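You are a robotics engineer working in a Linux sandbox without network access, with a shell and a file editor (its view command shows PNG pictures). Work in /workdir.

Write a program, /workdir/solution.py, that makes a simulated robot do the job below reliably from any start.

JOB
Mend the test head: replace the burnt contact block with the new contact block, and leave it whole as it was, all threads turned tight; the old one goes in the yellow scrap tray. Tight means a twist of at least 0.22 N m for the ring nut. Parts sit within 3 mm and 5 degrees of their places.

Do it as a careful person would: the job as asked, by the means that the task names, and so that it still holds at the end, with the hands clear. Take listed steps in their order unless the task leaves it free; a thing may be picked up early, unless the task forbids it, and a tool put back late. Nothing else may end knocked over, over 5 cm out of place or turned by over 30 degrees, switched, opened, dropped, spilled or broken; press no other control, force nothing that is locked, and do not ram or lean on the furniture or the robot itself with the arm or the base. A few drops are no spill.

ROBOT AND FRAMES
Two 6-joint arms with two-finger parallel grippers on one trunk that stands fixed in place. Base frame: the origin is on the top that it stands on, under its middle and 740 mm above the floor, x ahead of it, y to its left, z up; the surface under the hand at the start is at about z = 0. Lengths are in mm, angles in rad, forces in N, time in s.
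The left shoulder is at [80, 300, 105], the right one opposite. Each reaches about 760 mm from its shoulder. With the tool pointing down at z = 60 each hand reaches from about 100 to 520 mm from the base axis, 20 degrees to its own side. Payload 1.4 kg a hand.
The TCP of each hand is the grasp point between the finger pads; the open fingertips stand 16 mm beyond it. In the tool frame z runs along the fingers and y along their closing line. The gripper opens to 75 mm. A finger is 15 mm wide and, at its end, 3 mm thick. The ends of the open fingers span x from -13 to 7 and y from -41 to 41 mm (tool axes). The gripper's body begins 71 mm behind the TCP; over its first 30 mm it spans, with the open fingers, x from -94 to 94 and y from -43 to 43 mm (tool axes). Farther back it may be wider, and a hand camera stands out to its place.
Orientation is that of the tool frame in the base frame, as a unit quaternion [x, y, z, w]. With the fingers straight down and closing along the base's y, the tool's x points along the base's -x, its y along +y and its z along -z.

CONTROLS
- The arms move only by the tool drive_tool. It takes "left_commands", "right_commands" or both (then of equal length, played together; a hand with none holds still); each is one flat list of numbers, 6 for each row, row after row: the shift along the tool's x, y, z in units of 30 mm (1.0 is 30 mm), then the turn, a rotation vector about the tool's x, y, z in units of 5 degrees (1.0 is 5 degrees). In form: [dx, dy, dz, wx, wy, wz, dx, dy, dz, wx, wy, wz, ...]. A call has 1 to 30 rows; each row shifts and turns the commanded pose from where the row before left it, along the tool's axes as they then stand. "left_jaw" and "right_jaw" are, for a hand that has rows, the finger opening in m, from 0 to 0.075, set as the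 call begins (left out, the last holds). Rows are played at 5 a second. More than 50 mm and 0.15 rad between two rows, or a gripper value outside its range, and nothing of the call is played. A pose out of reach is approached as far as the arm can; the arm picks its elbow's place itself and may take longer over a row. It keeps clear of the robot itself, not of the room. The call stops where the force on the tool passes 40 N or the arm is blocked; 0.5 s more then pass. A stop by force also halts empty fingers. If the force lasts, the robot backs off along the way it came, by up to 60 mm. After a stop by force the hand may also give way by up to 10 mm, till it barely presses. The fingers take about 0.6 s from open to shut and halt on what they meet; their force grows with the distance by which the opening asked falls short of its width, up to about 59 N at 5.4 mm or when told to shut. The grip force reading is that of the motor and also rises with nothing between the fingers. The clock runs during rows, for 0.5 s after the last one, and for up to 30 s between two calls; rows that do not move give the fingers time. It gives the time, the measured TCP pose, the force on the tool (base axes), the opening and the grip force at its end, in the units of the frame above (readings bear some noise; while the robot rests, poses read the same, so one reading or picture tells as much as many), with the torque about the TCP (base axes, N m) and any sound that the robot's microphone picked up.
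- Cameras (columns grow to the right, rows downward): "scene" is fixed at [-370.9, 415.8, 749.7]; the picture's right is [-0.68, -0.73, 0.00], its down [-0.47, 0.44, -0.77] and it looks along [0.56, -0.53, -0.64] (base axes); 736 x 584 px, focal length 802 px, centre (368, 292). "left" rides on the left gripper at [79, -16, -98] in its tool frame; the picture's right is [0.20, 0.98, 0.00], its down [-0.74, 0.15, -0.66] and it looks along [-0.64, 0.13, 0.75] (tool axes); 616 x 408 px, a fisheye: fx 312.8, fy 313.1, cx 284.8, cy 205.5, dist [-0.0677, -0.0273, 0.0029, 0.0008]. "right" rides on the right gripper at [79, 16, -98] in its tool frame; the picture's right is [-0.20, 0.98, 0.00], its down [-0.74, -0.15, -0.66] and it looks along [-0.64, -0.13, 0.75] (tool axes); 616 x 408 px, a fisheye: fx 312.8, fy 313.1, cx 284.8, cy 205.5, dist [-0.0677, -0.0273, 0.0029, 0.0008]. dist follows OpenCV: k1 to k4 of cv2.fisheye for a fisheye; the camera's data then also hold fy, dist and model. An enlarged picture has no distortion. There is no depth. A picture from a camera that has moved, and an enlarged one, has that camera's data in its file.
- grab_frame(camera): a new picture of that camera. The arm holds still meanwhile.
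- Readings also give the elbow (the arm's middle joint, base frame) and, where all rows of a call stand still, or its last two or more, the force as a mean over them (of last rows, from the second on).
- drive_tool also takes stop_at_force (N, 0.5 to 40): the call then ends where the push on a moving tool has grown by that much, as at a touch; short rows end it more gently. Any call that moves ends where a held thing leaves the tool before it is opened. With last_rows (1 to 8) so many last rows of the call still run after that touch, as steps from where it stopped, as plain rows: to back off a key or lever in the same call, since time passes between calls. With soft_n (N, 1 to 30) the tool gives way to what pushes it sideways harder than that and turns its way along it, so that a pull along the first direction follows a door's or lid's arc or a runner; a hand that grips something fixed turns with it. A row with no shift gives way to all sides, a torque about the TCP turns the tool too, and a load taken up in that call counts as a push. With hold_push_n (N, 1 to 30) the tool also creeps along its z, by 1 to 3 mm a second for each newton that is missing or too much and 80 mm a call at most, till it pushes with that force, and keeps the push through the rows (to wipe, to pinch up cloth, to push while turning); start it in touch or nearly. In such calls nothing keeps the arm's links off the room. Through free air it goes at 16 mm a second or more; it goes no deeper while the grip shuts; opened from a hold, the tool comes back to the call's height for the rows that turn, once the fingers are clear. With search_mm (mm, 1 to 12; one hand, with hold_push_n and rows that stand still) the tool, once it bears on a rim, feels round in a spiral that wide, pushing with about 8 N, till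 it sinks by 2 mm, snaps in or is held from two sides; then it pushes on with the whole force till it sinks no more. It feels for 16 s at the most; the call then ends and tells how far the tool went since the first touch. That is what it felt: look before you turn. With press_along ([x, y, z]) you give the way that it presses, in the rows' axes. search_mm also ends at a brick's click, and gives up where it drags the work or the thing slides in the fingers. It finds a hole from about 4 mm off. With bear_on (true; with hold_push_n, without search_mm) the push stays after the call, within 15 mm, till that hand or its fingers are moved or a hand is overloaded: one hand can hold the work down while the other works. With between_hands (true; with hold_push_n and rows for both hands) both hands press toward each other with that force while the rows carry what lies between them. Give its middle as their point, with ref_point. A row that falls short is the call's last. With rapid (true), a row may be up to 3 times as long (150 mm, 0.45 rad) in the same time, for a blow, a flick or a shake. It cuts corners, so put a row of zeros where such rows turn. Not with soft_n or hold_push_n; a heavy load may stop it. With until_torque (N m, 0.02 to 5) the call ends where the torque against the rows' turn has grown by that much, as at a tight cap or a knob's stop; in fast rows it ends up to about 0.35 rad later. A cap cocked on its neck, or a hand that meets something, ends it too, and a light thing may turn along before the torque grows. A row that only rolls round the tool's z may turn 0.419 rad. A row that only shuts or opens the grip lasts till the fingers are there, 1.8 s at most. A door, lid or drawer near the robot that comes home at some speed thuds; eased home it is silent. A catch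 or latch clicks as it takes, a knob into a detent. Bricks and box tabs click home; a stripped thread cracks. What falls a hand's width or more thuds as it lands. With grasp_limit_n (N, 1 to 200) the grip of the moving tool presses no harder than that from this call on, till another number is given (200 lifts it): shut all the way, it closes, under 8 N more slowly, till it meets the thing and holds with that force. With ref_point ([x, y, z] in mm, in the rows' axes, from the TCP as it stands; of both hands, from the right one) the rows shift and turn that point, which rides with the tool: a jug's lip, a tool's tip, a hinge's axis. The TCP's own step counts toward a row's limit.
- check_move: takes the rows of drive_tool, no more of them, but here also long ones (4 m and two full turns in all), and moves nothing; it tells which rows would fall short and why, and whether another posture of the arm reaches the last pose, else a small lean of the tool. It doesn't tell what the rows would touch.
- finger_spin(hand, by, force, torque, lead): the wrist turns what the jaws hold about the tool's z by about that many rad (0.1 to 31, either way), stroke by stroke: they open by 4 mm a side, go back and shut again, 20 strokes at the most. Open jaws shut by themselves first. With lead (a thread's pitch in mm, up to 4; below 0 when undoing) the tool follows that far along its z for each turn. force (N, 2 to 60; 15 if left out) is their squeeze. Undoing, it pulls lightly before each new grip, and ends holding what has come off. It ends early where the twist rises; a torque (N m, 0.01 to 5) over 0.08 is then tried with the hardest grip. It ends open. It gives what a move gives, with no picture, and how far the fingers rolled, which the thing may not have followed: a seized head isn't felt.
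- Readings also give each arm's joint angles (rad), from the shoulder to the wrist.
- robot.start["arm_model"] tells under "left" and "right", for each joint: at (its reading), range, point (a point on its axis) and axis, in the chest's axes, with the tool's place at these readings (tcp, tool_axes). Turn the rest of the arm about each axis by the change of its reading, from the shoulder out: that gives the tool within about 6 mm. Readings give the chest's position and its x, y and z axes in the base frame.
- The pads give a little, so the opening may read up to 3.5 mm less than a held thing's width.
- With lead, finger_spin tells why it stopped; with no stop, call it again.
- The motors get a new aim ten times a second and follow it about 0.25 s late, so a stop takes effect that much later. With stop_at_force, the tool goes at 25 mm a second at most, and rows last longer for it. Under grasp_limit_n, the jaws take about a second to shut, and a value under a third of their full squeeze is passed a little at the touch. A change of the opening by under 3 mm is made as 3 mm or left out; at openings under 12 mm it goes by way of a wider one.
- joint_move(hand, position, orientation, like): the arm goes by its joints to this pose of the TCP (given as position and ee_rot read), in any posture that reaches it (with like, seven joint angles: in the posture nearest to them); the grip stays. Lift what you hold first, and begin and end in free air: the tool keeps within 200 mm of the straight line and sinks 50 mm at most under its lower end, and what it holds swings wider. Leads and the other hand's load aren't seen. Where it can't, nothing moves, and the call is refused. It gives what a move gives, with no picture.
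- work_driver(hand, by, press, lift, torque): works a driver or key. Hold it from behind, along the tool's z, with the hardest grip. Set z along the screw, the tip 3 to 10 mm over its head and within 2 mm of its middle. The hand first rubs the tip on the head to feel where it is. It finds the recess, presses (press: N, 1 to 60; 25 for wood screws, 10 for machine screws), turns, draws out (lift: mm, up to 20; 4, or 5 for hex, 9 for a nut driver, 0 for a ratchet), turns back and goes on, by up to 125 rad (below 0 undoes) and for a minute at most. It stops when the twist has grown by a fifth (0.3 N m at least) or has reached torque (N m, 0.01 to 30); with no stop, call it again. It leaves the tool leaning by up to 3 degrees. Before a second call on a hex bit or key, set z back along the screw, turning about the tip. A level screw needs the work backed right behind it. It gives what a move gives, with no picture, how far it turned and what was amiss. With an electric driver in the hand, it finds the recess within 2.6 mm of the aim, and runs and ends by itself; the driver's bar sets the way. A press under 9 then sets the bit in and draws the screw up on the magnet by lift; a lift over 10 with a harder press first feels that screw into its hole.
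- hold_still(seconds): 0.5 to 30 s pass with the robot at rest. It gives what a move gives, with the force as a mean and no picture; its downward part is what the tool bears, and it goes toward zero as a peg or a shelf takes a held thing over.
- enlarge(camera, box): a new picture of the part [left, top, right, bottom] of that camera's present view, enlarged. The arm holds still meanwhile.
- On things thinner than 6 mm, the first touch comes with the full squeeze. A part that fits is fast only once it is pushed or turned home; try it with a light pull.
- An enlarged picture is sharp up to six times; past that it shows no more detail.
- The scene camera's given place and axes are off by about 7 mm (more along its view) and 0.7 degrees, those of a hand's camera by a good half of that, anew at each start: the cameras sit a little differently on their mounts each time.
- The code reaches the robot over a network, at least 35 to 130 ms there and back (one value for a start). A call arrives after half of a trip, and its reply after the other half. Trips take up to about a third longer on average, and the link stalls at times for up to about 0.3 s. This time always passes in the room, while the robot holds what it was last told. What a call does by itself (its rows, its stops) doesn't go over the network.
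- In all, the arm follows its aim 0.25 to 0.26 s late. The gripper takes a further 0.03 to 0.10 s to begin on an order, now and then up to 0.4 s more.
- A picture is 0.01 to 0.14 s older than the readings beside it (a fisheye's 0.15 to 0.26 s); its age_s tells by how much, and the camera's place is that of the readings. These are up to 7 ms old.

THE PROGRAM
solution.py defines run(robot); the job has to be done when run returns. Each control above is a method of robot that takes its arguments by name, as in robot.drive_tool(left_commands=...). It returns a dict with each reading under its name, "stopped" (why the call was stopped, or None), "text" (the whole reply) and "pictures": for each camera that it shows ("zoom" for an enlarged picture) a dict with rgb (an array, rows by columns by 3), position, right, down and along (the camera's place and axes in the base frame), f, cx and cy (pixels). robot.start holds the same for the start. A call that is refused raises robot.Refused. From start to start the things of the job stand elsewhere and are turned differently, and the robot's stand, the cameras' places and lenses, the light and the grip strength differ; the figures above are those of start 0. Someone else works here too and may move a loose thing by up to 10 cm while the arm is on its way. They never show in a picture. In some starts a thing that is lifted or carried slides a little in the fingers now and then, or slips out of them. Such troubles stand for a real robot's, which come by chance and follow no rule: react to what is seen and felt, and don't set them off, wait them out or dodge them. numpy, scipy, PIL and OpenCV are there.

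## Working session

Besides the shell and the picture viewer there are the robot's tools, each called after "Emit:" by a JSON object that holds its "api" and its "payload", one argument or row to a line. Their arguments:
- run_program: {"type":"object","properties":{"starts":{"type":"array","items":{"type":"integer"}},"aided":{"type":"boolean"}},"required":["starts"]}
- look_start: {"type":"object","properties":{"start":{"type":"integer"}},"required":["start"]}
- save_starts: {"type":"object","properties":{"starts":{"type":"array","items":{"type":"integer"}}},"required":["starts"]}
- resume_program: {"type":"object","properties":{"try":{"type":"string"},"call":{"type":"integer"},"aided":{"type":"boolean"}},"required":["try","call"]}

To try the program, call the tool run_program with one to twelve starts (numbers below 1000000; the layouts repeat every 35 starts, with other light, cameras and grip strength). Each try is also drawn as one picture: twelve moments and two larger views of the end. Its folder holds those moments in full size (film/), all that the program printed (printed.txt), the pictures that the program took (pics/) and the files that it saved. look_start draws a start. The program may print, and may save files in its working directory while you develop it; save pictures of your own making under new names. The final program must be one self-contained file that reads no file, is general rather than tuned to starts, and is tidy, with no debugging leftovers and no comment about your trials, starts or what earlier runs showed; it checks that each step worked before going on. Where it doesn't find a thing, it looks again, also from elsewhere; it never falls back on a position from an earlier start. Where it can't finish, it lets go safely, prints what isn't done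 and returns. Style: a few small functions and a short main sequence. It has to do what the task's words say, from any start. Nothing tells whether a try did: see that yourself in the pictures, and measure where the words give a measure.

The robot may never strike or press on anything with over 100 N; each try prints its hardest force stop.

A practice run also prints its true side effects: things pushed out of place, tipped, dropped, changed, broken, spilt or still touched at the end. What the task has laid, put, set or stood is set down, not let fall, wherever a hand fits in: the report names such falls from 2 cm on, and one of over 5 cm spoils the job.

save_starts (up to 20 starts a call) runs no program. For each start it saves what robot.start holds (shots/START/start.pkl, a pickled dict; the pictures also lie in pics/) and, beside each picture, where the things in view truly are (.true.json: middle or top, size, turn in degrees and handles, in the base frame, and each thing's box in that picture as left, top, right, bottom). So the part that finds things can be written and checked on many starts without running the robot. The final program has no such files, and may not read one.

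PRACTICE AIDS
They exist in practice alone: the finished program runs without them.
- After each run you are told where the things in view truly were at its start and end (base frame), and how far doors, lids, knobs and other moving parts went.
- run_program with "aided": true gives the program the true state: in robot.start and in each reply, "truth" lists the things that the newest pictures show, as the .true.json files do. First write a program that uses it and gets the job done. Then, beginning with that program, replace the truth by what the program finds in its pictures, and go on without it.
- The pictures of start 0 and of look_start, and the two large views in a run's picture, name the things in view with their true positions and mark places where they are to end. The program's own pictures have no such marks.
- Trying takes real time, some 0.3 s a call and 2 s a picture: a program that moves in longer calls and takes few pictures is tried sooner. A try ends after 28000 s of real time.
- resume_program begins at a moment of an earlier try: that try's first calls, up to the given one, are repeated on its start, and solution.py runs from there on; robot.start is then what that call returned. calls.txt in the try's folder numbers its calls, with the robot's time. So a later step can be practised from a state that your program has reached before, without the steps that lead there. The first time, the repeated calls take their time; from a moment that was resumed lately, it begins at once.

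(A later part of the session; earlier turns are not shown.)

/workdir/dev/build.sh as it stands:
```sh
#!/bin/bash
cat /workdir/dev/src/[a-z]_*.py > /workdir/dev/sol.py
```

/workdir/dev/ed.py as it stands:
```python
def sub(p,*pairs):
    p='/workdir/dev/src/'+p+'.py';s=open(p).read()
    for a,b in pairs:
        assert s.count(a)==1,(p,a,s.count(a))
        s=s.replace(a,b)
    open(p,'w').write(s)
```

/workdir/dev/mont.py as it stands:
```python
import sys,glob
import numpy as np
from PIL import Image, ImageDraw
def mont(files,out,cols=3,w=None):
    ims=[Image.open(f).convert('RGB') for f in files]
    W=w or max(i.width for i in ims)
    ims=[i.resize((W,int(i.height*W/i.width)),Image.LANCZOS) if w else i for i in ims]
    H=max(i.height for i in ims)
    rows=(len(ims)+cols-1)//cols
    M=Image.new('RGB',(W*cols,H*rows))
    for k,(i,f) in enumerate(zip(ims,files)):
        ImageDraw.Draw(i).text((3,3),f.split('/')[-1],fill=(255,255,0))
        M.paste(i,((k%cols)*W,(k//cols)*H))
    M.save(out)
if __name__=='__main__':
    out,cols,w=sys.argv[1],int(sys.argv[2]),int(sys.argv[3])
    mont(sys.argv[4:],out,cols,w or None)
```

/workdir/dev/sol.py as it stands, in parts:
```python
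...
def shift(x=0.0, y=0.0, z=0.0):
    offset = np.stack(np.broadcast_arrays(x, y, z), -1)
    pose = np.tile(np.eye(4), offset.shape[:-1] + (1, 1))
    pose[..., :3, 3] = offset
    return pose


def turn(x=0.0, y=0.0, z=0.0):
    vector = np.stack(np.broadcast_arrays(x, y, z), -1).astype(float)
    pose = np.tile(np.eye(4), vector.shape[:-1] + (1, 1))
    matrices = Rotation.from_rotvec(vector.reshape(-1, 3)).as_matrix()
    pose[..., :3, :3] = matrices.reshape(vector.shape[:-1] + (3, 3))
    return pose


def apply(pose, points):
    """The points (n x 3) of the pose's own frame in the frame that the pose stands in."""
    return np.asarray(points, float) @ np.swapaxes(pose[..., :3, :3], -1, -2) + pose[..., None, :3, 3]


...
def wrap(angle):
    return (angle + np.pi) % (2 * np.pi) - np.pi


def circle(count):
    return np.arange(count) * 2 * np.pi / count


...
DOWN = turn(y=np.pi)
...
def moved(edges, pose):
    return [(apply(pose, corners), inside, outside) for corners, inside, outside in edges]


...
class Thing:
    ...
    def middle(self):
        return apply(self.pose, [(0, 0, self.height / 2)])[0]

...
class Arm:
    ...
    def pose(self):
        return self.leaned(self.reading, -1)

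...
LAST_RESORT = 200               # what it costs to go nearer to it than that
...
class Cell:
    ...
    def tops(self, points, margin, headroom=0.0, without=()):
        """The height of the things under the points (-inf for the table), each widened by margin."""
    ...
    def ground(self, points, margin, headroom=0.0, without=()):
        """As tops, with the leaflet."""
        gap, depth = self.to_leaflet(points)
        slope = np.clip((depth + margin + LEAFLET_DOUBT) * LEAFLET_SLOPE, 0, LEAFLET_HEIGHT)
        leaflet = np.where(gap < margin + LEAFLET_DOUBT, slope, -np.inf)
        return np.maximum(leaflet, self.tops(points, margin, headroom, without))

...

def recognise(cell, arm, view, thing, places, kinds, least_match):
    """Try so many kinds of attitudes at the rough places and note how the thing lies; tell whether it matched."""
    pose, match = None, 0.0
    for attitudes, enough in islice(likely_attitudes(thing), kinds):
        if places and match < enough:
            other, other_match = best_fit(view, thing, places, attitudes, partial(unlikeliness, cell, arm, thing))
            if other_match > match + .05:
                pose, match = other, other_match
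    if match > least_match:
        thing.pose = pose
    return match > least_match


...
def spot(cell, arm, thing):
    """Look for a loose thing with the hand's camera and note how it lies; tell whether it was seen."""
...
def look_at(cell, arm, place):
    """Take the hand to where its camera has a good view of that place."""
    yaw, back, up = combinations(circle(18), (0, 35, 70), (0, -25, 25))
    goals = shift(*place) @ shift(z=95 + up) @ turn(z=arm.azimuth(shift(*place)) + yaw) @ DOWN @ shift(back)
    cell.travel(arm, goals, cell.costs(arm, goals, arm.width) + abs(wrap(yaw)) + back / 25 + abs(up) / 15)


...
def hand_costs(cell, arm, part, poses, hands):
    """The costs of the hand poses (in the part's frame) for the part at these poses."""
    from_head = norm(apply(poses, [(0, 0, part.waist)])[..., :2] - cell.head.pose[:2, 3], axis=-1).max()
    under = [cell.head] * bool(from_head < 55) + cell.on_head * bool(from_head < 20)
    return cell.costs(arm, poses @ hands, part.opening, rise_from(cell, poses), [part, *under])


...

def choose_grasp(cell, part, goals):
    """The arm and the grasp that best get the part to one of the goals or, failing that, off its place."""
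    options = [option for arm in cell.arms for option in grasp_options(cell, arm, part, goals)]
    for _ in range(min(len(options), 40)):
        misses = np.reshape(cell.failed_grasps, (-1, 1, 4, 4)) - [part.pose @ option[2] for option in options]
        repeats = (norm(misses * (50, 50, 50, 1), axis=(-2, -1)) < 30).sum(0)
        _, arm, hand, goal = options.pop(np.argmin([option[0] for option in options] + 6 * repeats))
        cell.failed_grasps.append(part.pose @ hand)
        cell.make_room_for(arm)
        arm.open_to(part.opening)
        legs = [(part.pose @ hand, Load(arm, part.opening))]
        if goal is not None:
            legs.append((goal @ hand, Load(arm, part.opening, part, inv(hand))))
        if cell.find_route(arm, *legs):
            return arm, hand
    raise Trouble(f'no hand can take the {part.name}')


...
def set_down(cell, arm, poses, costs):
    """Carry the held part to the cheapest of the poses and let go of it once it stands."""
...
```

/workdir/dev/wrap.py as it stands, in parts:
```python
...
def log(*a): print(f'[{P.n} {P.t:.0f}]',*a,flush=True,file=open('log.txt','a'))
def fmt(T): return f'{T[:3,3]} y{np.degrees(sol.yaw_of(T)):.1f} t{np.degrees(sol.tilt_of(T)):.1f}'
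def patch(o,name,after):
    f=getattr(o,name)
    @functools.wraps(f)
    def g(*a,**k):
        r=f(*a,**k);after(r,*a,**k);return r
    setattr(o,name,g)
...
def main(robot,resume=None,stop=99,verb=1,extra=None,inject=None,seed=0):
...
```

View /workdir/runs/047_start128/film.png

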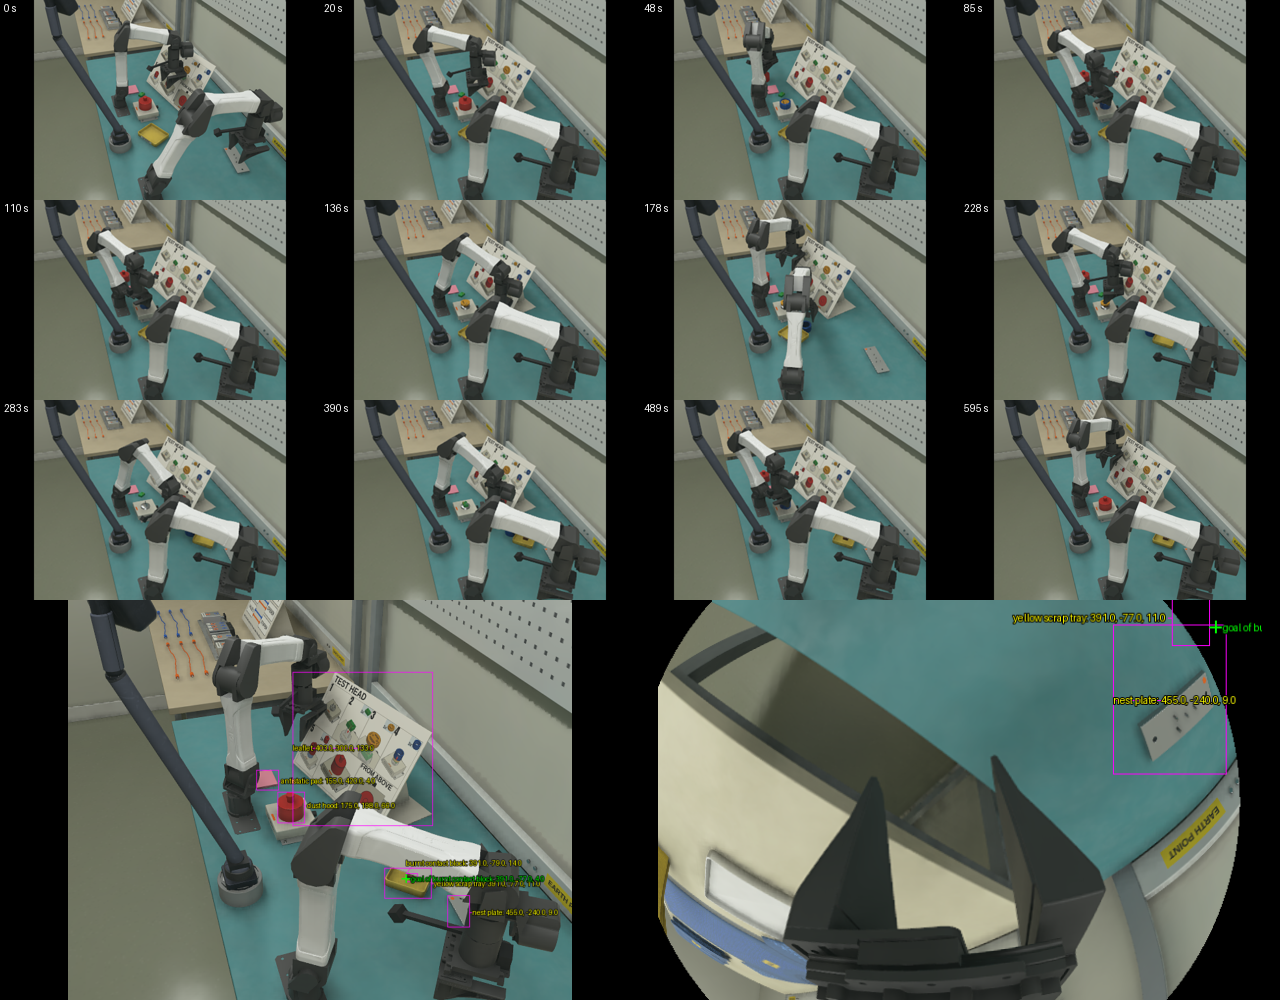

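```bash
cd /workdir/runs/047_start128; ls pics/*.png | xargs -n1 basename | tr '\n' ' '; cat printed.txt; grep -v check_move calls.txt | awk '$3=="s" && ($4=="grab_frame"||$4=="enlarge"){printf "%s:%s ",$1,$2}'
```

```text
000_left.png 000_right.png 000_scene.png 007_zoom.png 009_left.png 014_zoom.png 016_right.png 017_scene.png 022_left.png 029_left.png 043_left.png 055_left.png 120_left.png 127_left.png 135_left.png 143_right.png 152_right.png 160_left.png 173_left.png 184_left.png 198_left.png 210_left.png 221_left.png 223_left.png 227_left.png 236_left.png 246_right.png 259_right.png 263_right.png 271_right.png 278_left.png 285_left.png 294_left.png 297_zoom.png 301_zoom.png 306_zoom.png 311_left.png 319_left.png 330_left.png 333_zoom.png 337_zoom.png 341_zoom.png 345_left.png 352_left.png 364_left.png 367_zoom.png 370_zoom.png 418_zoom.png 422_left.png 430_left.png 443_left.png 446_zoom.png 450_zoom.png 453_zoom.png 457_zoom.png 461_zoom.png 465_zoom.png Trying again: the ring nut has left the fingers.
Trying again: the fingers did not get down beside the ring nut.
Trying again: the fingers did not get down beside the ring nut.
Trying again: no way was found for the left arm.
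The test head is mended.
6:8.1 8:9.4 12:13.6 14:14.9 15:15.0 19:21.5 25:26.4 37:45.4 47:58.5 99:138.9 105:148.3 112:155.1 119:169.9 127:177.7 134:193.4 146:212.8 156:225.9 168:241.2 179:255.3 189:268.9 191:270.9 195:279.3 203:287.8 212:305.5 224:321.0 228:324.9 235:332.9 242:343.4 248:350.9 257:364.4 260:367.7 263:371.7 268:377.4 273:382.9 280:390.5 291:405.0 294:408.9 297:413.1 301:417.2 305:422.8 312:431.1 323:446.1 326:449.9 329:453.9 374:532.5 378:538.6 385:545.5 398:565.6 401:569.5 404:573.5 407:577.0 411:581.0 415:585.0 419:589.2 
```

```bash
cd /workdir/dev; python3 mont.py m.png 3 480 ../runs/047_start128/pics/{120_left,127_left,135_left,143_right,152_right,160_left,173_left,223_left,227_left}.png
```

```text
(no output)
```

View /workdir/dev/m.png

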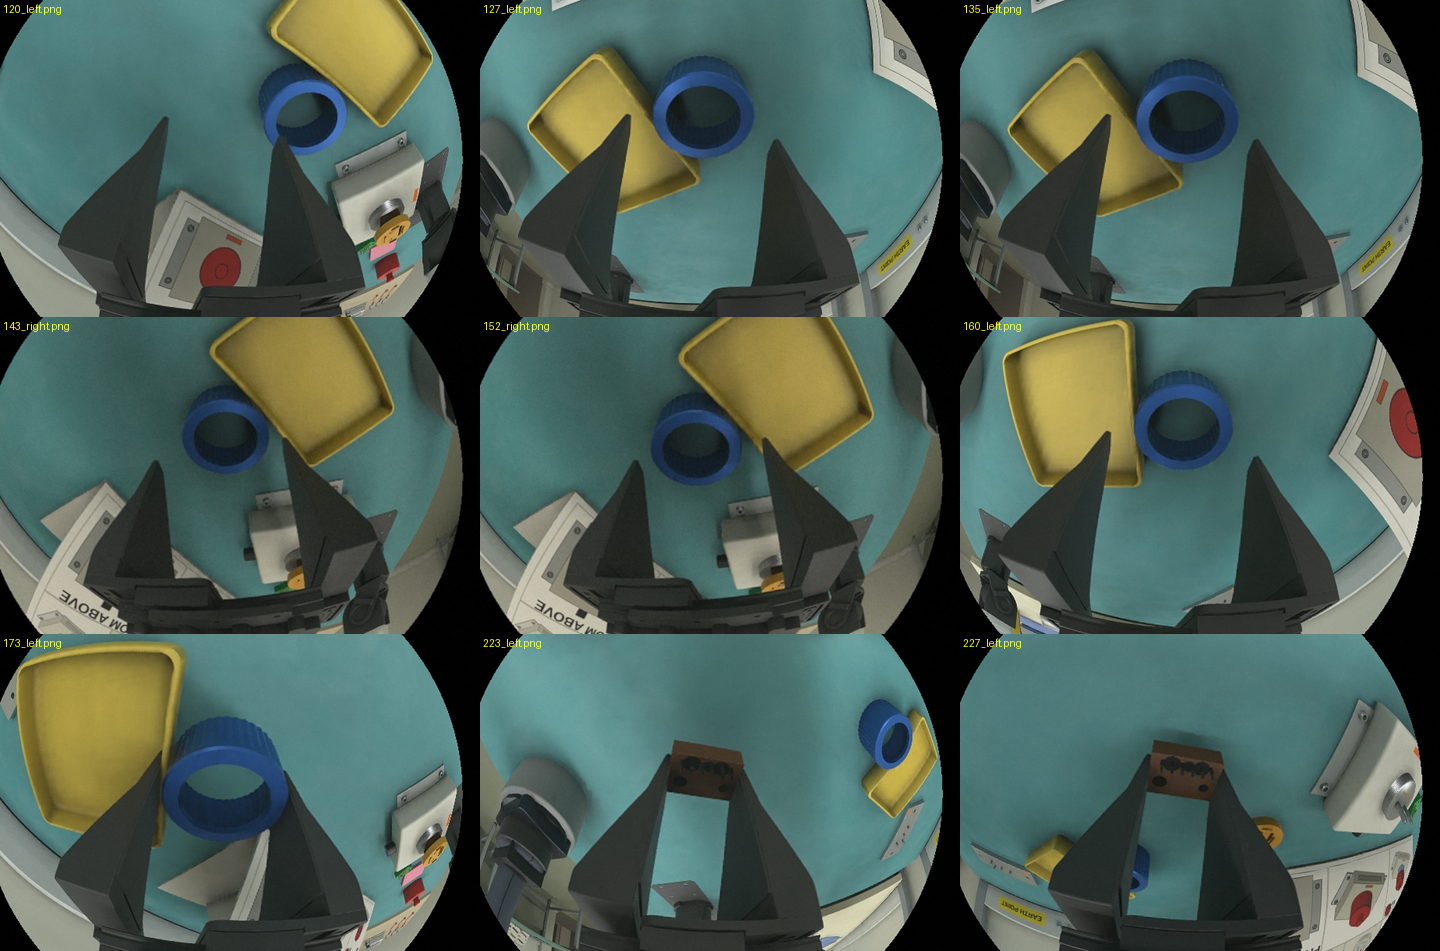

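```bash
cd /workdir/dev; python3 - <<'E'
from ed import sub
sub('e_find',('''    """Note the bare table in the picture, and the new place of any loose thing that has been moved."""''',
'''    """Note the bare table in the picture, how the tray stands, and the new place of what has been moved."""'''),
('''            if 35 < norm(place[:2] - thing.middle[:2]) < 130:
''','''            distance = norm(place[:2] - thing.middle[:2])
            if distance < 130 and (distance > 35 or thing is cell.tray):
'''))
sub('f_steps',('''def grasp_options(cell, arm, part, goals):''','''def pinches(cell, part, poses):
    """Whether another loose thing lies between the fingertips when the hand is round the part at these poses."""
    tips = apply(poses, [(x, y, 16) for x in (-6, 6) for y in np.linspace(-.5, .5, 13) * part.opening])
    return (cell.tops(tips, 2, without=[part, cell.head, *cell.on_head]) > tips[..., 2]).any(-1)


def grasp_options(cell, arm, part, goals):'''),
('''    taking = hand_costs(cell, arm, part, part.pose, hands) + oddness + 1.5 * arm.resting
''','''    taking = hand_costs(cell, arm, part, part.pose, hands) + oddness + 1.5 * arm.resting
    taking += LAST_RESORT / 2 * pinches(cell, part, part.pose @ hands)
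'''))
sub('d_cell',('''LAST_RESORT = 200               # what it costs to go nearer to it than that''','''LAST_RESORT = 200               # the cost of what is done only when nothing else is left, as going nearer to it'''))
E
cat > x6.py <<'E'
"""practice: park nut and plate right against the tray, then forget how the tray is turned"""
import sol,wrap,numpy as np
from sol import *
def install():
    real=sol.park;done=set()
    def park(cell,arm,goals=None):
        p=arm.held
        if p in done or p not in (cell.nut,cell.plate,cell.new_block): return real(cell,arm,goals)
        done.add(p)
        try: sol.look_at(cell,arm,cell.tray.pose[:3,3]+(0,0,40));ok=sol.spot(cell,arm,cell.tray)
        except Trouble: ok=False
        if not ok or not arm.held: return real(cell,arm,goals)
        r=max(p.footprint)+3
        offs=[(s*(60+r),t) for s in(1,-1) for t in(-25,0,25)]+[(t,s*(48+r)) for s in(1,-1) for t in(-35,0,35)]
        places=np.array([cell.tray.pose@shift(*o) for o in offs]);places=shift(*places[:,:2,3].T,arm.table)
        bad=np.isfinite(cell.ground(places[:,:3,3],r+25,without=[p,cell.tray]))
        poses=(places[:,None]@turn(z=circle(24))).reshape(-1,4,4)
        try: sol.set_down(cell,arm,poses,np.repeat(np.where(bad,np.inf,0),24));wrap.log('BESIDE',p.name,wrap.fmt(inv(cell.tray.pose)@p.pose))
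        except Trouble:
            if arm.held: real(cell,arm,goals)
        cell.tray.pose=shift(*cell.tray.pose[:2,3]+(8,-8))
    sol.park=park
    wrap.patch(sol,'recognise',lambda r,c,a,v,t,*x:t is c.tray and wrap.log('   tray',r,wrap.fmt(t.pose),'#',v.id))
    wrap.patch(sol,'choose_grasp',lambda r,c,p,g:wrap.log('   vs tray',wrap.fmt(inv(c.tray.pose)@p.pose@r[1]@DOWN),pinches(c,p,p.pose@r[1])))
E
./build.sh; awk 'length>120' src/*.py; cat > ../solution.py <<'E'
import sys; sys.path.insert(0,'/workdir/dev')
import wrap,x6
def run(robot):
    x6.install();wrap.main(robot)
E
```

```text
(no output)
```

Emit:
{"api": "run_program", "payload": {
  "starts": [128,93,97,101,107,109,118,120]
}}

```text
start 128: the program crashed; ended at 0 s after 0 calls; force stops 0; side effects: none; picture: runs/048_start128/film.png
truly, at the start (base frame, mm): new contact block middle [195.0, 350.0, 10.0], turned 39.0 degrees; dust hood middle [175.0, 200.0, 66.0], turned -90.0 degrees; yellow scrap tray top [159.0, 11.0, 4.0], turned -62.0 degrees; leaflet middle [403.0, 300.0, 133.0], turned -76.0 degrees; nest plate middle [455.0, -240.0, 9.0], turned -95.0 degrees; antistatic pad middle [155.0, 420.0, 4.0], turned -90.0 degrees; yellow scrap tray middle [159.0, 11.0, 11.0], turned -62.0 degrees
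truly, at the end (base frame, mm): new contact block middle [195.0, 350.0, 10.0], turned 39.0 degrees; dust hood middle [175.0, 200.0, 66.0], turned -90.0 degrees; yellow scrap tray top [159.0, 11.0, 4.0], turned -62.0 degrees; leaflet middle [403.0, 300.0, 133.0], turned -76.0 degrees; nest plate middle [455.0, -240.0, 9.0], turned -95.0 degrees; antistatic pad middle [155.0, 420.0, 4.0], turned -90.0 degrees; yellow scrap tray middle [159.0, 11.0, 11.0], turned -62.0 degrees
Traceback (most recent call last):
  File "solution.py", line 4, in run
    x6.install();wrap.main(robot)
    ~~~~~~~~~~^^
  File "/workdir/dev/x6.py", line 23, in install
    wrap.patch(sol,'recognise',lambda r,c,a,v,t,*x:t is c.tray and wrap.log('   tray',r,wrap.fmt(t.pose),'#',v.id))
    ^^^^^^^^^^
AttributeError: 'function' object has no attribute 'patch'

start 93: the program crashed; ended at 0 s after 0 calls; force stops 0; side effects: none; picture: runs/048_start93/film.png
truly, at the start (base frame, mm): new contact block middle [195.0, 350.0, 10.0], turned 39.0 degrees; dust hood middle [175.0, 200.0, 66.0], turned -90.0 degrees; yellow scrap tray top [159.0, 11.0, 4.0], turned -62.0 degrees; leaflet middle [403.0, 300.0, 133.0], turned -76.0 degrees; nest plate middle [455.0, -240.0, 9.0], turned -95.0 degrees; antistatic pad middle [155.0, 420.0, 4.0], turned -90.0 degrees; yellow scrap tray middle [159.0, 11.0, 11.0], turned -62.0 degrees
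truly, at the end (base frame, mm): new contact block middle [195.0, 350.0, 10.0], turned 39.0 degrees; dust hood middle [175.0, 200.0, 66.0], turned -90.0 degrees; yellow scrap tray top [159.0, 11.0, 4.0], turned -62.0 degrees; leaflet middle [403.0, 300.0, 133.0], turned -76.0 degrees; nest plate middle [455.0, -240.0, 9.0], turned -95.0 degrees; antistatic pad middle [155.0, 420.0, 4.0], turned -90.0 degrees; yellow scrap tray middle [159.0, 11.0, 11.0], turned -62.0 degrees
Traceback (most recent call last):
  File "solution.py", line 4, in run
    x6.install();wrap.main(robot)
    ~~~~~~~~~~^^
  File "/workdir/dev/x6.py", line 23, in install
    wrap.patch(sol,'recognise',lambda r,c,a,v,t,*x:t is c.tray and wrap.log('   tray',r,wrap.fmt(t.pose),'#',v.id))
    ^^^^^^^^^^
AttributeError: 'function' object has no attribute 'patch'

start 97: the program crashed; ended at 0 s after 0 calls; force stops 0; side effects: none; picture: runs/048_start97/film.png
truly, at the start (base frame, mm): new contact block middle [97.0, 133.0, 10.0], turned 121.0 degrees; dust hood middle [175.0, 0.0, 66.0], turned -90.0 degrees; yellow scrap tray top [177.0, -191.0, 4.0], turned -75.0 degrees; yellow scrap tray middle [177.0, -191.0, 11.0], turned -75.0 degrees; nest plate middle [455.0, -440.0, 9.0], turned -95.0 degrees; leaflet middle [482.0, -117.0, 133.0], turned -103.0 degrees; antistatic pad middle [155.0, 220.0, 4.0], turned -90.0 degrees
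truly, at the end (base frame, mm): new contact block middle [97.0, 133.0, 10.0], turned 121.0 degrees; dust hood middle [175.0, 0.0, 66.0], turned -90.0 degrees; yellow scrap tray top [177.0, -191.0, 4.0], turned -75.0 degrees; yellow scrap tray middle [177.0, -191.0, 11.0], turned -75.0 degrees; nest plate middle [455.0, -440.0, 9.0], turned -95.0 degrees; leaflet middle [482.0, -117.0, 133.0], turned -103.0 degrees; antistatic pad middle [155.0, 220.0, 4.0], turned -90.0 degrees
Traceback (most recent call last):
  File "solution.py", line 4, in run
    x6.install();wrap.main(robot)
    ~~~~~~~~~~^^
  File "/workdir/dev/x6.py", line 23, in install
    wrap.patch(sol,'recognise',lambda r,c,a,v,t,*x:t is c.tray and wrap.log('   tray',r,wrap.fmt(t.pose),'#',v.id))
    ^^^^^^^^^^
AttributeError: 'function' object has no attribute 'patch'

start 101: the program crashed; ended at 0 s after 0 calls; force stops 0; side effects: none; picture: runs/048_start101/film.png
truly, at the start (base frame, mm): new contact block middle [287.0, 139.0, 10.0], turned -26.0 degrees; dust hood middle [175.0, 100.0, 66.0], turned -90.0 degrees; yellow scrap tray top [204.0, -176.0, 4.0], turned -119.0 degrees; nest plate middle [455.0, -340.0, 9.0], turned -95.0 degrees; antistatic pad middle [155.0, 320.0, 4.0], turned -90.0 degrees; yellow scrap tray middle [204.0, -176.0, 11.0], turned -119.0 degrees; leaflet middle [489.0, 55.0, 133.0], turned -77.0 degrees
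truly, at the end (base frame, mm): new contact block middle [287.0, 139.0, 10.0], turned -26.0 degrees; dust hood middle [175.0, 100.0, 66.0], turned -90.0 degrees; yellow scrap tray top [204.0, -176.0, 4.0], turned -119.0 degrees; nest plate middle [455.0, -340.0, 9.0], turned -95.0 degrees; antistatic pad middle [155.0, 320.0, 4.0], turned -90.0 degrees; yellow scrap tray middle [204.0, -176.0, 11.0], turned -119.0 degrees; leaflet middle [489.0, 55.0, 133.0], turned -77.0 degrees
Traceback (most recent call last):
  File "solution.py", line 4, in run
    x6.install();wrap.main(robot)
    ~~~~~~~~~~^^
  File "/workdir/dev/x6.py", line 23, in install
    wrap.patch(sol,'recognise',lambda r,c,a,v,t,*x:t is c.tray and wrap.log('   tray',r,wrap.fmt(t.pose),'#',v.id))
    ^^^^^^^^^^
AttributeError: 'function' object has no attribute 'patch'

start 107: the program crashed; ended at 0 s after 0 calls; force stops 0; side effects: none; picture: runs/048_start107/film.png
truly, at the start (base frame, mm): new contact block middle [255.0, 145.0, 18.0], turned -82.0 degrees; dust hood middle [175.0, 0.0, 66.0], turned -90.0 degrees; yellow scrap tray top [206.0, -208.0, 4.0], turned -64.0 degrees; antistatic pad middle [240.0, 176.0, 4.0], turned -116.0 degrees; nest plate middle [455.0, -440.0, 9.0], turned -95.0 degrees; yellow scrap tray middle [206.0, -208.0, 11.0], turned -64.0 degrees; leaflet middle [495.0, 28.0, 133.0], turned -77.0 degrees
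truly, at the end (base frame, mm): new contact block middle [255.0, 145.0, 18.0], turned -82.0 degrees; dust hood middle [175.0, 0.0, 66.0], turned -90.0 degrees; yellow scrap tray top [206.0, -208.0, 4.0], turned -64.0 degrees; antistatic pad middle [240.0, 176.0, 4.0], turned -116.0 degrees; nest plate middle [455.0, -440.0, 9.0], turned -95.0 degrees; yellow scrap tray middle [206.0, -208.0, 11.0], turned -64.0 degrees; leaflet middle [495.0, 28.0, 133.0], turned -77.0 degrees
Traceback (most recent call last):
  File "solution.py", line 4, in run
    x6.install();wrap.main(robot)
    ~~~~~~~~~~^^
  File "/workdir/dev/x6.py", line 23, in install
    wrap.patch(sol,'recognise',lambda r,c,a,v,t,*x:t is c.tray and wrap.log('   tray',r,wrap.fmt(t.pose),'#',v.id))
    ^^^^^^^^^^
AttributeError: 'function' object has no attribute 'patch'

start 109: the program crashed; ended at 0 s after 0 calls; force stops 0; side effects: none; picture: runs/048_start109/film.png
truly, at the start (base frame, mm): new contact block middle [58.0, 115.0, 10.0], turned -30.0 degrees; dust hood middle [175.0, 200.0, 66.0], turned -90.0 degrees; yellow scrap tray top [218.0, -66.0, 4.0], turned -69.0 degrees; nest plate middle [455.0, -240.0, 9.0], turned -95.0 degrees; leaflet middle [430.0, 196.0, 133.0], turned -87.0 degrees; antistatic pad middle [155.0, 420.0, 4.0], turned -90.0 degrees; yellow scrap tray middle [218.0, -66.0, 11.0], turned -69.0 degrees
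truly, at the end (base frame, mm): new contact block middle [58.0, 115.0, 10.0], turned -30.0 degrees; dust hood middle [175.0, 200.0, 66.0], turned -90.0 degrees; yellow scrap tray top [218.0, -66.0, 4.0], turned -69.0 degrees; nest plate middle [455.0, -240.0, 9.0], turned -95.0 degrees; leaflet middle [430.0, 196.0, 133.0], turned -87.0 degrees; antistatic pad middle [155.0, 420.0, 4.0], turned -90.0 degrees; yellow scrap tray middle [218.0, -66.0, 11.0], turned -69.0 degrees
Traceback (most recent call last):
  File "solution.py", line 4, in run
    x6.install();wrap.main(robot)
    ~~~~~~~~~~^^
  File "/workdir/dev/x6.py", line 23, in install
    wrap.patch(sol,'recognise',lambda r,c,a,v,t,*x:t is c.tray and wrap.log('   tray',r,wrap.fmt(t.pose),'#',v.id))
    ^^^^^^^^^^
AttributeError: 'function' object has no attribute 'patch'

start 118: the program crashed; ended at 0 s after 0 calls; force stops 0; side effects: none; picture: runs/048_start118/film.png
truly, at the start (base frame, mm): new contact block middle [292.0, 0.0, 10.0], turned 90.0 degrees; dust hood middle [175.0, 0.0, 66.0], turned -90.0 degrees; yellow scrap tray top [253.0, -268.0, 4.0], turned -90.0 degrees; yellow scrap tray middle [253.0, -268.0, 11.0], turned -90.0 degrees; nest plate middle [455.0, -440.0, 9.0], turned -95.0 degrees; antistatic pad middle [155.0, 220.0, 4.0], turned -90.0 degrees; leaflet middle [460.0, -2.0, 133.0], turned -87.0 degrees
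truly, at the end (base frame, mm): new contact block middle [292.0, 0.0, 10.0], turned 90.0 degrees; dust hood middle [175.0, 0.0, 66.0], turned -90.0 degrees; yellow scrap tray top [253.0, -268.0, 4.0], turned -90.0 degrees; yellow scrap tray middle [253.0, -268.0, 11.0], turned -90.0 degrees; nest plate middle [455.0, -440.0, 9.0], turned -95.0 degrees; antistatic pad middle [155.0, 220.0, 4.0], turned -90.0 degrees; leaflet middle [460.0, -2.0, 133.0], turned -87.0 degrees
Traceback (most recent call last):
  File "solution.py", line 4, in run
    x6.install();wrap.main(robot)
    ~~~~~~~~~~^^
  File "/workdir/dev/x6.py", line 23, in install
    wrap.patch(sol,'recognise',lambda r,c,a,v,t,*x:t is c.tray and wrap.log('   tray',r,wrap.fmt(t.pose),'#',v.id))
    ^^^^^^^^^^
AttributeError: 'function' object has no attribute 'patch'

start 120: the program crashed; ended at 0 s after 0 calls; force stops 0; side effects: none; picture: runs/048_start120/film.png
truly, at the start (base frame, mm): new contact block middle [187.0, 228.0, 10.0], turned 65.0 degrees; dust hood middle [175.0, 100.0, 66.0], turned -90.0 degrees; yellow scrap tray top [147.0, -113.0, 4.0], turned -72.0 degrees; nest plate middle [455.0, -340.0, 9.0], turned -95.0 degrees; leaflet middle [485.0, 97.0, 133.0], turned -106.0 degrees; antistatic pad middle [155.0, 320.0, 4.0], turned -90.0 degrees; yellow scrap tray middle [147.0, -113.0, 11.0], turned -72.0 degrees
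truly, at the end (base frame, mm): new contact block middle [187.0, 228.0, 10.0], turned 65.0 degrees; dust hood middle [175.0, 100.0, 66.0], turned -90.0 degrees; yellow scrap tray top [147.0, -113.0, 4.0], turned -72.0 degrees; nest plate middle [455.0, -340.0, 9.0], turned -95.0 degrees; leaflet middle [485.0, 97.0, 133.0], turned -106.0 degrees; antistatic pad middle [155.0, 320.0, 4.0], turned -90.0 degrees; yellow scrap tray middle [147.0, -113.0, 11.0], turned -72.0 degrees
Traceback (most recent call last):
  File "solution.py", line 4, in run
    x6.install();wrap.main(robot)
    ~~~~~~~~~~^^
  File "/workdir/dev/x6.py", line 23, in install
    wrap.patch(sol,'recognise',lambda r,c,a,v,t,*x:t is c.tray and wrap.log('   tray',r,wrap.fmt(t.pose),'#',v.id))
    ^^^^^^^^^^
AttributeError: 'function' object has no attribute 'patch'
```

```bash
cd /workdir/dev; sed -i 's/^from sol import \*$/from sol import *\nimport wrap/' x6.py; python3 -c "import x6; x6.install(); print('ok')"
```

```text
ok
```

Emit:
{"api": "run_program", "payload": {
  "starts": [128,97,101,107,109,118]
}}

```text
start 128: the program ran to its end; ended at 495 s after 356 calls; force stops 0; side effects: none; picture: runs/049_start128/film.png
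truly, at the start (base frame, mm): new contact block middle [195.0, 350.0, 10.0], turned 39.0 degrees; dust hood middle [175.0, 200.0, 66.0], turned -90.0 degrees; yellow scrap tray top [159.0, 11.0, 4.0], turned -62.0 degrees; leaflet middle [403.0, 300.0, 133.0], turned -76.0 degrees; nest plate middle [455.0, -240.0, 9.0], turned -95.0 degrees; antistatic pad middle [155.0, 420.0, 4.0], turned -90.0 degrees; yellow scrap tray middle [159.0, 11.0, 11.0], turned -62.0 degrees
truly, at the end (base frame, mm): dust hood middle [175.0, 200.0, 66.0], turned -91.0 degrees; ring nut middle [175.0, 200.0, 53.0], turned 17.0 degrees; burnt contact block middle [157.0, 11.0, 14.0], turned -92.0 degrees; yellow scrap tray top [159.0, 11.0, 4.0], turned -62.0 degrees; antistatic pad middle [155.0, 420.0, 4.0], turned -90.0 degrees; leaflet middle [403.0, 300.0, 133.0], turned -76.0 degrees; nest plate middle [455.0, -240.0, 9.0], turned -95.0 degrees; yellow scrap tray middle [159.0, 11.0, 11.0], turned -62.0 degrees
The test head is mended.

start 97: the program ran to its end; ended at 514 s after 369 calls; force stops 0; side effects: none; picture: runs/049_start97/film.png
truly, at the start (base frame, mm): new contact block middle [97.0, 133.0, 10.0], turned 121.0 degrees; dust hood middle [175.0, 0.0, 66.0], turned -90.0 degrees; yellow scrap tray top [177.0, -191.0, 4.0], turned -75.0 degrees; yellow scrap tray middle [177.0, -191.0, 11.0], turned -75.0 degrees; nest plate middle [455.0, -440.0, 9.0], turned -95.0 degrees; leaflet middle [482.0, -117.0, 133.0], turned -103.0 degrees; antistatic pad middle [155.0, 220.0, 4.0], turned -90.0 degrees
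truly, at the end (base frame, mm): new contact block middle [175.0, 0.0, 54.0], turned -90.0 degrees; guide plate middle [175.0, 0.0, 62.0], turned -90.0 degrees; dust hood middle [175.0, 0.0, 66.0], turned -89.0 degrees; ring nut middle [175.0, 0.0, 53.0], turned 147.0 degrees; burnt contact block middle [178.0, -189.0, 14.0], turned -79.0 degrees; yellow scrap tray top [176.0, -191.0, 4.0], turned -76.0 degrees; nest plate middle [455.0, -440.0, 9.0], turned -95.0 degrees; antistatic pad middle [155.0, 220.0, 4.0], turned -90.0 degrees; yellow scrap tray middle [176.0, -191.0, 11.0], turned -76.0 degrees; leaflet middle [482.0, -117.0, 133.0], turned -103.0 degrees
The test head is mended.

start 101: the program ran to its end; ended at 537 s after 385 calls; force stops 0; side effects: none; picture: runs/049_start101/film.png
truly, at the start (base frame, mm): new contact block middle [287.0, 139.0, 10.0], turned -26.0 degrees; dust hood middle [175.0, 100.0, 66.0], turned -90.0 degrees; yellow scrap tray top [204.0, -176.0, 4.0], turned -119.0 degrees; nest plate middle [455.0, -340.0, 9.0], turned -95.0 degrees; antistatic pad middle [155.0, 320.0, 4.0], turned -90.0 degrees; yellow scrap tray middle [204.0, -176.0, 11.0], turned -119.0 degrees; leaflet middle [489.0, 55.0, 133.0], turned -77.0 degrees
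truly, at the end (base frame, mm): dust hood middle [176.0, 99.0, 66.0], turned -90.0 degrees; ring nut middle [175.0, 100.0, 53.0], turned 128.0 degrees; burnt contact block middle [203.0, -176.0, 14.0], turned 92.0 degrees; yellow scrap tray top [204.0, -176.0, 4.0], turned -119.0 degrees; antistatic pad middle [155.0, 320.0, 4.0], turned -90.0 degrees; nest plate middle [455.0, -340.0, 9.0], turned -95.0 degrees; yellow scrap tray middle [204.0, -176.0, 11.0], turned -119.0 degrees; leaflet middle [489.0, 55.0, 133.0], turned -77.0 degrees
The test head is mended.

start 107: the program ran to its end; ended at 249 s after 176 calls; force stops 0; side effects: th ring on the floor; picture: runs/049_start107/film.png
truly, at the start (base frame, mm): new contact block middle [255.0, 145.0, 18.0], turned -82.0 degrees; dust hood middle [175.0, 0.0, 66.0], turned -90.0 degrees; yellow scrap tray top [206.0, -208.0, 4.0], turned -64.0 degrees; antistatic pad middle [240.0, 176.0, 4.0], turned -116.0 degrees; nest plate middle [455.0, -440.0, 9.0], turned -95.0 degrees; yellow scrap tray middle [206.0, -208.0, 11.0], turned -64.0 degrees; leaflet middle [495.0, 28.0, 133.0], turned -77.0 degrees
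truly, at the end (base frame, mm): new contact block middle [257.0, 147.0, 18.0], turned -88.0 degrees; guide plate middle [175.0, 0.0, 62.0], turned -89.0 degrees; ring nut middle [-777.0, 760.0, -724.0], turned 136.0 degrees; yellow scrap tray top [206.0, -208.0, 4.0], turned -64.0 degrees; nest plate middle [455.0, -440.0, 9.0], turned -95.0 degrees; yellow scrap tray middle [206.0, -208.0, 11.0], turned -64.0 degrees; antistatic pad middle [244.0, 180.0, 4.0], turned -122.0 degrees
Stopped: the ring nut was not found. Not done: take off the ring nut, take off the guide plate, scra

start 109: the program ran to its end; ended at 534 s after 391 calls; force stops 0; side effects: none; picture: runs/049_start109/film.png
truly, at the start (base frame, mm): new contact block middle [58.0, 115.0, 10.0], turned -30.0 degrees; dust hood middle [175.0, 200.0, 66.0], turned -90.0 degrees; yellow scrap tray top [218.0, -66.0, 4.0], turned -69.0 degrees; nest plate middle [455.0, -240.0, 9.0], turned -95.0 degrees; leaflet middle [430.0, 196.0, 133.0], turned -87.0 degrees; antistatic pad middle [155.0, 420.0, 4.0], turned -90.0 degrees; yellow scrap tray middle [218.0, -66.0, 11.0], turned -69.0 degrees
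truly, at the end (base frame, mm): dust hood middle [175.0, 199.0, 66.0], turned -94.0 degrees; ring nut middle [175.0, 200.0, 53.0], turned 19.0 degrees; burnt contact block middle [219.0, -66.0, 14.0], turned 110.0 degrees; yellow scrap tray top [218.0, -66.0, 4.0], turned -69.0 degrees; antistatic pad middle [155.0, 420.0, 4.0], turned -90.0 degrees; leaflet middle [430.0, 196.0, 133.0], turned -87.0 degrees; nest plate middle [455.0, -240.0, 9.0], turned -95.0 degrees; yellow scrap tray middle [218.0, -66.0, 11.0], turned -69.0 degrees
The test head is mended.

start 118: the program ran to its end; ended at 478 s after 334 calls; force stops 0; side effects: none; picture: runs/049_start118/film.png
truly, at the start (base frame, mm): new contact block middle [292.0, 0.0, 10.0], turned 90.0 degrees; dust hood middle [175.0, 0.0, 66.0], turned -90.0 degrees; yellow scrap tray top [253.0, -268.0, 4.0], turned -90.0 degrees; yellow scrap tray middle [253.0, -268.0, 11.0], turned -90.0 degrees; nest plate middle [455.0, -440.0, 9.0], turned -95.0 degrees; antistatic pad middle [155.0, 220.0, 4.0], turned -90.0 degrees; leaflet middle [460.0, -2.0, 133.0], turned -87.0 degrees
truly, at the end (base frame, mm): dust hood middle [175.0, 1.0, 66.0], turned -103.0 degrees; ring nut middle [175.0, 0.0, 53.0], turned 26.0 degrees; burnt contact block middle [249.0, -267.0, 14.0], turned -121.0 degrees; yellow scrap tray top [253.0, -268.0, 4.0], turned -90.0 degrees; yellow scrap tray middle [253.0, -268.0, 11.0], turned -90.0 degrees; nest plate middle [455.0, -440.0, 9.0], turned -95.0 degrees; antistatic pad middle [155.0, 220.0, 4.0], turned -90.0 degrees
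The test head is mended.
```

```bash
cd /workdir/runs; for r in 049_*; do echo $r; grep -E "BESIDE|TROUBLE|vs tray.*True" $r/log.txt | cut -c1-130; done; sed -n '/== 2/,$p' 049_start107/log.txt | grep -v -E "shut|closed|roll" | head -40 | cut -c1-150; grep "tray True" 049_start97/log.txt | cut -c1-100
```

```text
049_start101
[96 131] TROUBLE no way was found for the left arm [56.5, 75.0]
[118 164] TROUBLE no way was found for the left arm [47.0, 75.0]
[251 346] TROUBLE the ring nut is not where it should be in the hand [56.3, 54.2]
[259 359] TROUBLE the ring nut has left the fingers [29.4, 54.2]
049_start107
[90 126] TROUBLE no way was found for the left arm [57.1, 75.0]
[92 130] TROUBLE the ring nut has left the fingers [0.0, 75.0]
049_start109
[108 148] BESIDE ring nut [-95.    0.6  -5.6] y-6.1 t0.3
[135 184] BESIDE guide plate [ -4.1 -74.4  -0.9] y-80.9 t0.3
049_start118
[91 126] TROUBLE no way was found for the left arm [57.3, 75.0]
[112 156] TROUBLE no way was found for the left arm [46.4, 75.0]
049_start128
[109 158] BESIDE ring nut [-1.6 78.6 -2. ] y92.3 t0.9
[132 186] TROUBLE something is in the way of the guide plate [46.4, 74.9]
049_start97
[98 142] BESIDE ring nut [35.9 81.4 -0.9] y92.8 t1.4
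[122 171] TROUBLE something is in the way of the guide plate [74.9, 46.3]
[40 52] == 2 take off the ring nut (real 86s, checks 7)
[42 53]    vs tray [-55.1 196.6  69.5] y14.2 t0.0 False
[42 53]  grasp ring nut left [-0.  0. 27.] y15.0 t0.0 clear 88
[44 58]   travel left [169.7  -5.7 104.3] y14.1 t0.7 miss [ 1.4 -2.8 -0.2] cost 0.0 rank 0
[46 59]   head [167.5  -8.8   2.9] y-1.1 t0.0 m0.94 #11 lean [-0.2 -3.8] 
[46 59]    tray False [ 224.1 -205.4    0. ] y0.0 t0.0 # 11
[53 65]   strokes [-191.3   49.4]
[90 126] TROUBLE no way was found for the left arm [57.1, 75.0]
[92 130]    stop: stopped in row 8 (left hand): the held thing left the tool; the commanded pose is now the measured one
[92 130] TROUBLE the ring nut has left the fingers [0.0, 75.0]
[92 130] Trying again: the ring nut has left the fingers.
[93 131]    odd drive_tool {'heard': 'thud'}
[94 132]    odd drive_tool {'heard': 'thud, thud'}
[96 133]   head [170.5  -9.4   3.8] y-0.8 t0.0 m0.94 #12 lean [-1.3 -2. ] 
[96 133]   spot ring nut False [175.6  99.    3.1] y26.4 t0.4 m0.00 #12
[98 138]   travel left [175.   99.9  97.1] y-59.5 t0.1 miss [-1.1  0.1 -1. ] cost 0.3 rank 0
[100 139]   head [167.3 -11.3   0.4] y-1.0 t0.0 m0.90 #13 lean [-1.4 -2.5] 
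[100 139]   spot ring nut False [175.6  99.    3.1] y26.4 t0.4 m0.00 #13
[102 144]   travel left [256.6 431.6 135.4] y33.6 t0.4 miss [1.6 2.4 0.4] cost 0.6 rank 0
[105 148]   travel left [216.4 170.3  96.5] y-39.4 t0.5 miss [ 3.2 -1.5  1.5] cost 0.3 rank 0
[107 150]    tray True [ 173.1 -202.1    8. ] y-150.3 t5.7 # 15
[107 150]   spot ring nut False [213.  171.2   0. ] y26.4 t0.4 m0.00 #15
[109 153]   travel left [236.3  22.6  97.2] y-57.3 t0.4 miss [-1.3  1.5  2.2] cost 0.4 rank 0
[111 154]   head [169.5  -8.1   1.2] y-0.8 t0.0 m0.90 #16 lean [-1.8 -3.2] 
[111 154]    tray False [ 173.1 -202.1    8. ] y-150.3 t5.7 # 16
[111 154]   spot ring nut False [238.3  22.3   0. ] y26.4 t0.4 m0.00 #16
[113 158]   travel left [55.5 69.6 94.4] y-52.0 t0.7 miss [ 1.8 -1.4 -0.6] cost 2.7 rank 0
[115 159]    tray False [ 173.1 -202.1    8. ] y-150.3 t5.7 # 17
[115 159]   spot ring nut False [53.3 70.1  0. ] y26.4 t0.4 m0.00 #17
[117 163]   travel left [235.9 -20.4  96.8] y-60.7 t0.7 miss [-2.8  1.2  1.8] cost 0.6 rank 0
[119 164]   head [171.5  -8.8  -0.1] y-1.1 t0.0 m0.83 #18 lean [-2.8 -1.9] 
[119 164]    tray False [ 173.1 -202.1    8. ] y-150.3 t5.7 # 18
[119 164]   spot ring nut False [238.3 -22.3   0. ] y26.4 t0.4 m0.00 #18
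[121 171]   travel left [256.  431.7 135.6] y33.8 t0.5 miss [1.1 2.  0.6] cost 0.6 rank 0
[123 177]   travel right [ 53.7 -73.4 119.4] y11.6 t0.6 miss [-0.3  3.3 -0.6] cost 3.6 rank 0
[125 178]    tray False [ 173.1 -202.1    8. ] y-150.3 t5.7 # 19
[125 178]   spot ring nut False [ 53.3 -70.1   0. ] y26.4 t0.4 m0.00 #19
[127 184]   travel right [ 252.3 -427.6  132.4] y-34.2 t0.7 miss [-4.2 -3.3 -2.7] cost 0.7 rank 0
[129 190]   travel left [331.8 245.8  95.5] y-70.6 t0.3 miss [-2.2  2.   0.5] cost 1.4 rank 0
[131 191]    tray False [ 173.1 -202.1    8. ] y-150.3 t5.7 # 20
[25 30]    tray True [ 164.6 -195.     5.5] y-76.7 t0.3 # 9
[48 62]    tray True [ 166.7 -193.6    4.6] y-76.7 t0.3 # 11
[90 132]    tray True [ 173.6 -189.9    4. ] y-77.8 t1.2 # 12
[90 132]    tray True [ 173.6 -189.9    4. ] y-77.8 t1.4 # 12
[90 132]   spot scrap tray True [ 173.6 -189.9    4. ] y-77.8 t1.4 m0.89 #12
[104 149]    tray True [ 165.2 -192.2    6.4] y102.9 t0.7 # 14
[116 164]    tray True [ 174.3 -191.     3.9] y101.9 t1.5 # 15
[116 164]    tray True [ 174.3 -191.     3.9] y101.9 t1.5 # 15
[116 164]   spot scrap tray True [ 174.3 -191.     3.9] y101.9 t1.5 m0.86 #15
[137 194]    tray True [ 165.8 -190.3    5.9] y102.5 t1.0 # 18
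[149 208]    tray True [ 177.4 -188.8    3.1] y101.7 t5.2 # 19
[149 208]    tray True [ 177.4 -188.8    3.2] y101.8 t5.2 # 19
[149 208]   spot scrap tray True [ 177.4 -188.8    3.2] y101.8 t5.2 m0.82 #19
[160 221]    tray True [ 174.5 -189.5    2.7] y102.3 t4.1 # 21
[167 233]    tray True [ 173.9 -205.8    0.1] y98.1 t3.6 # 22
[174 243]    tray True [ 180.7 -217.9    1.8] y105.1 t0.9 # 23
[184 258]    tray True [ 179.  -196.7    1.6] y106.5 t1.2 # 24
[222 311]    tray True [ 164.6 -191.1    6.9] y102.5 t1.2 # 30
[243 337]    tray True [ 175.8 -186.1    2.4] y101.8 t0.8 # 36
[250 344]    tray True [ 178.  -186.5    0.9] y101.7 t0.6 # 37
[262 359]    tray True [ 166.1 -195.7    3. ] y102.6 t0.6 # 38
[341 480]    tray True [ 165.7 -195.8    2.9] y102.4 t0.5 # 44
```

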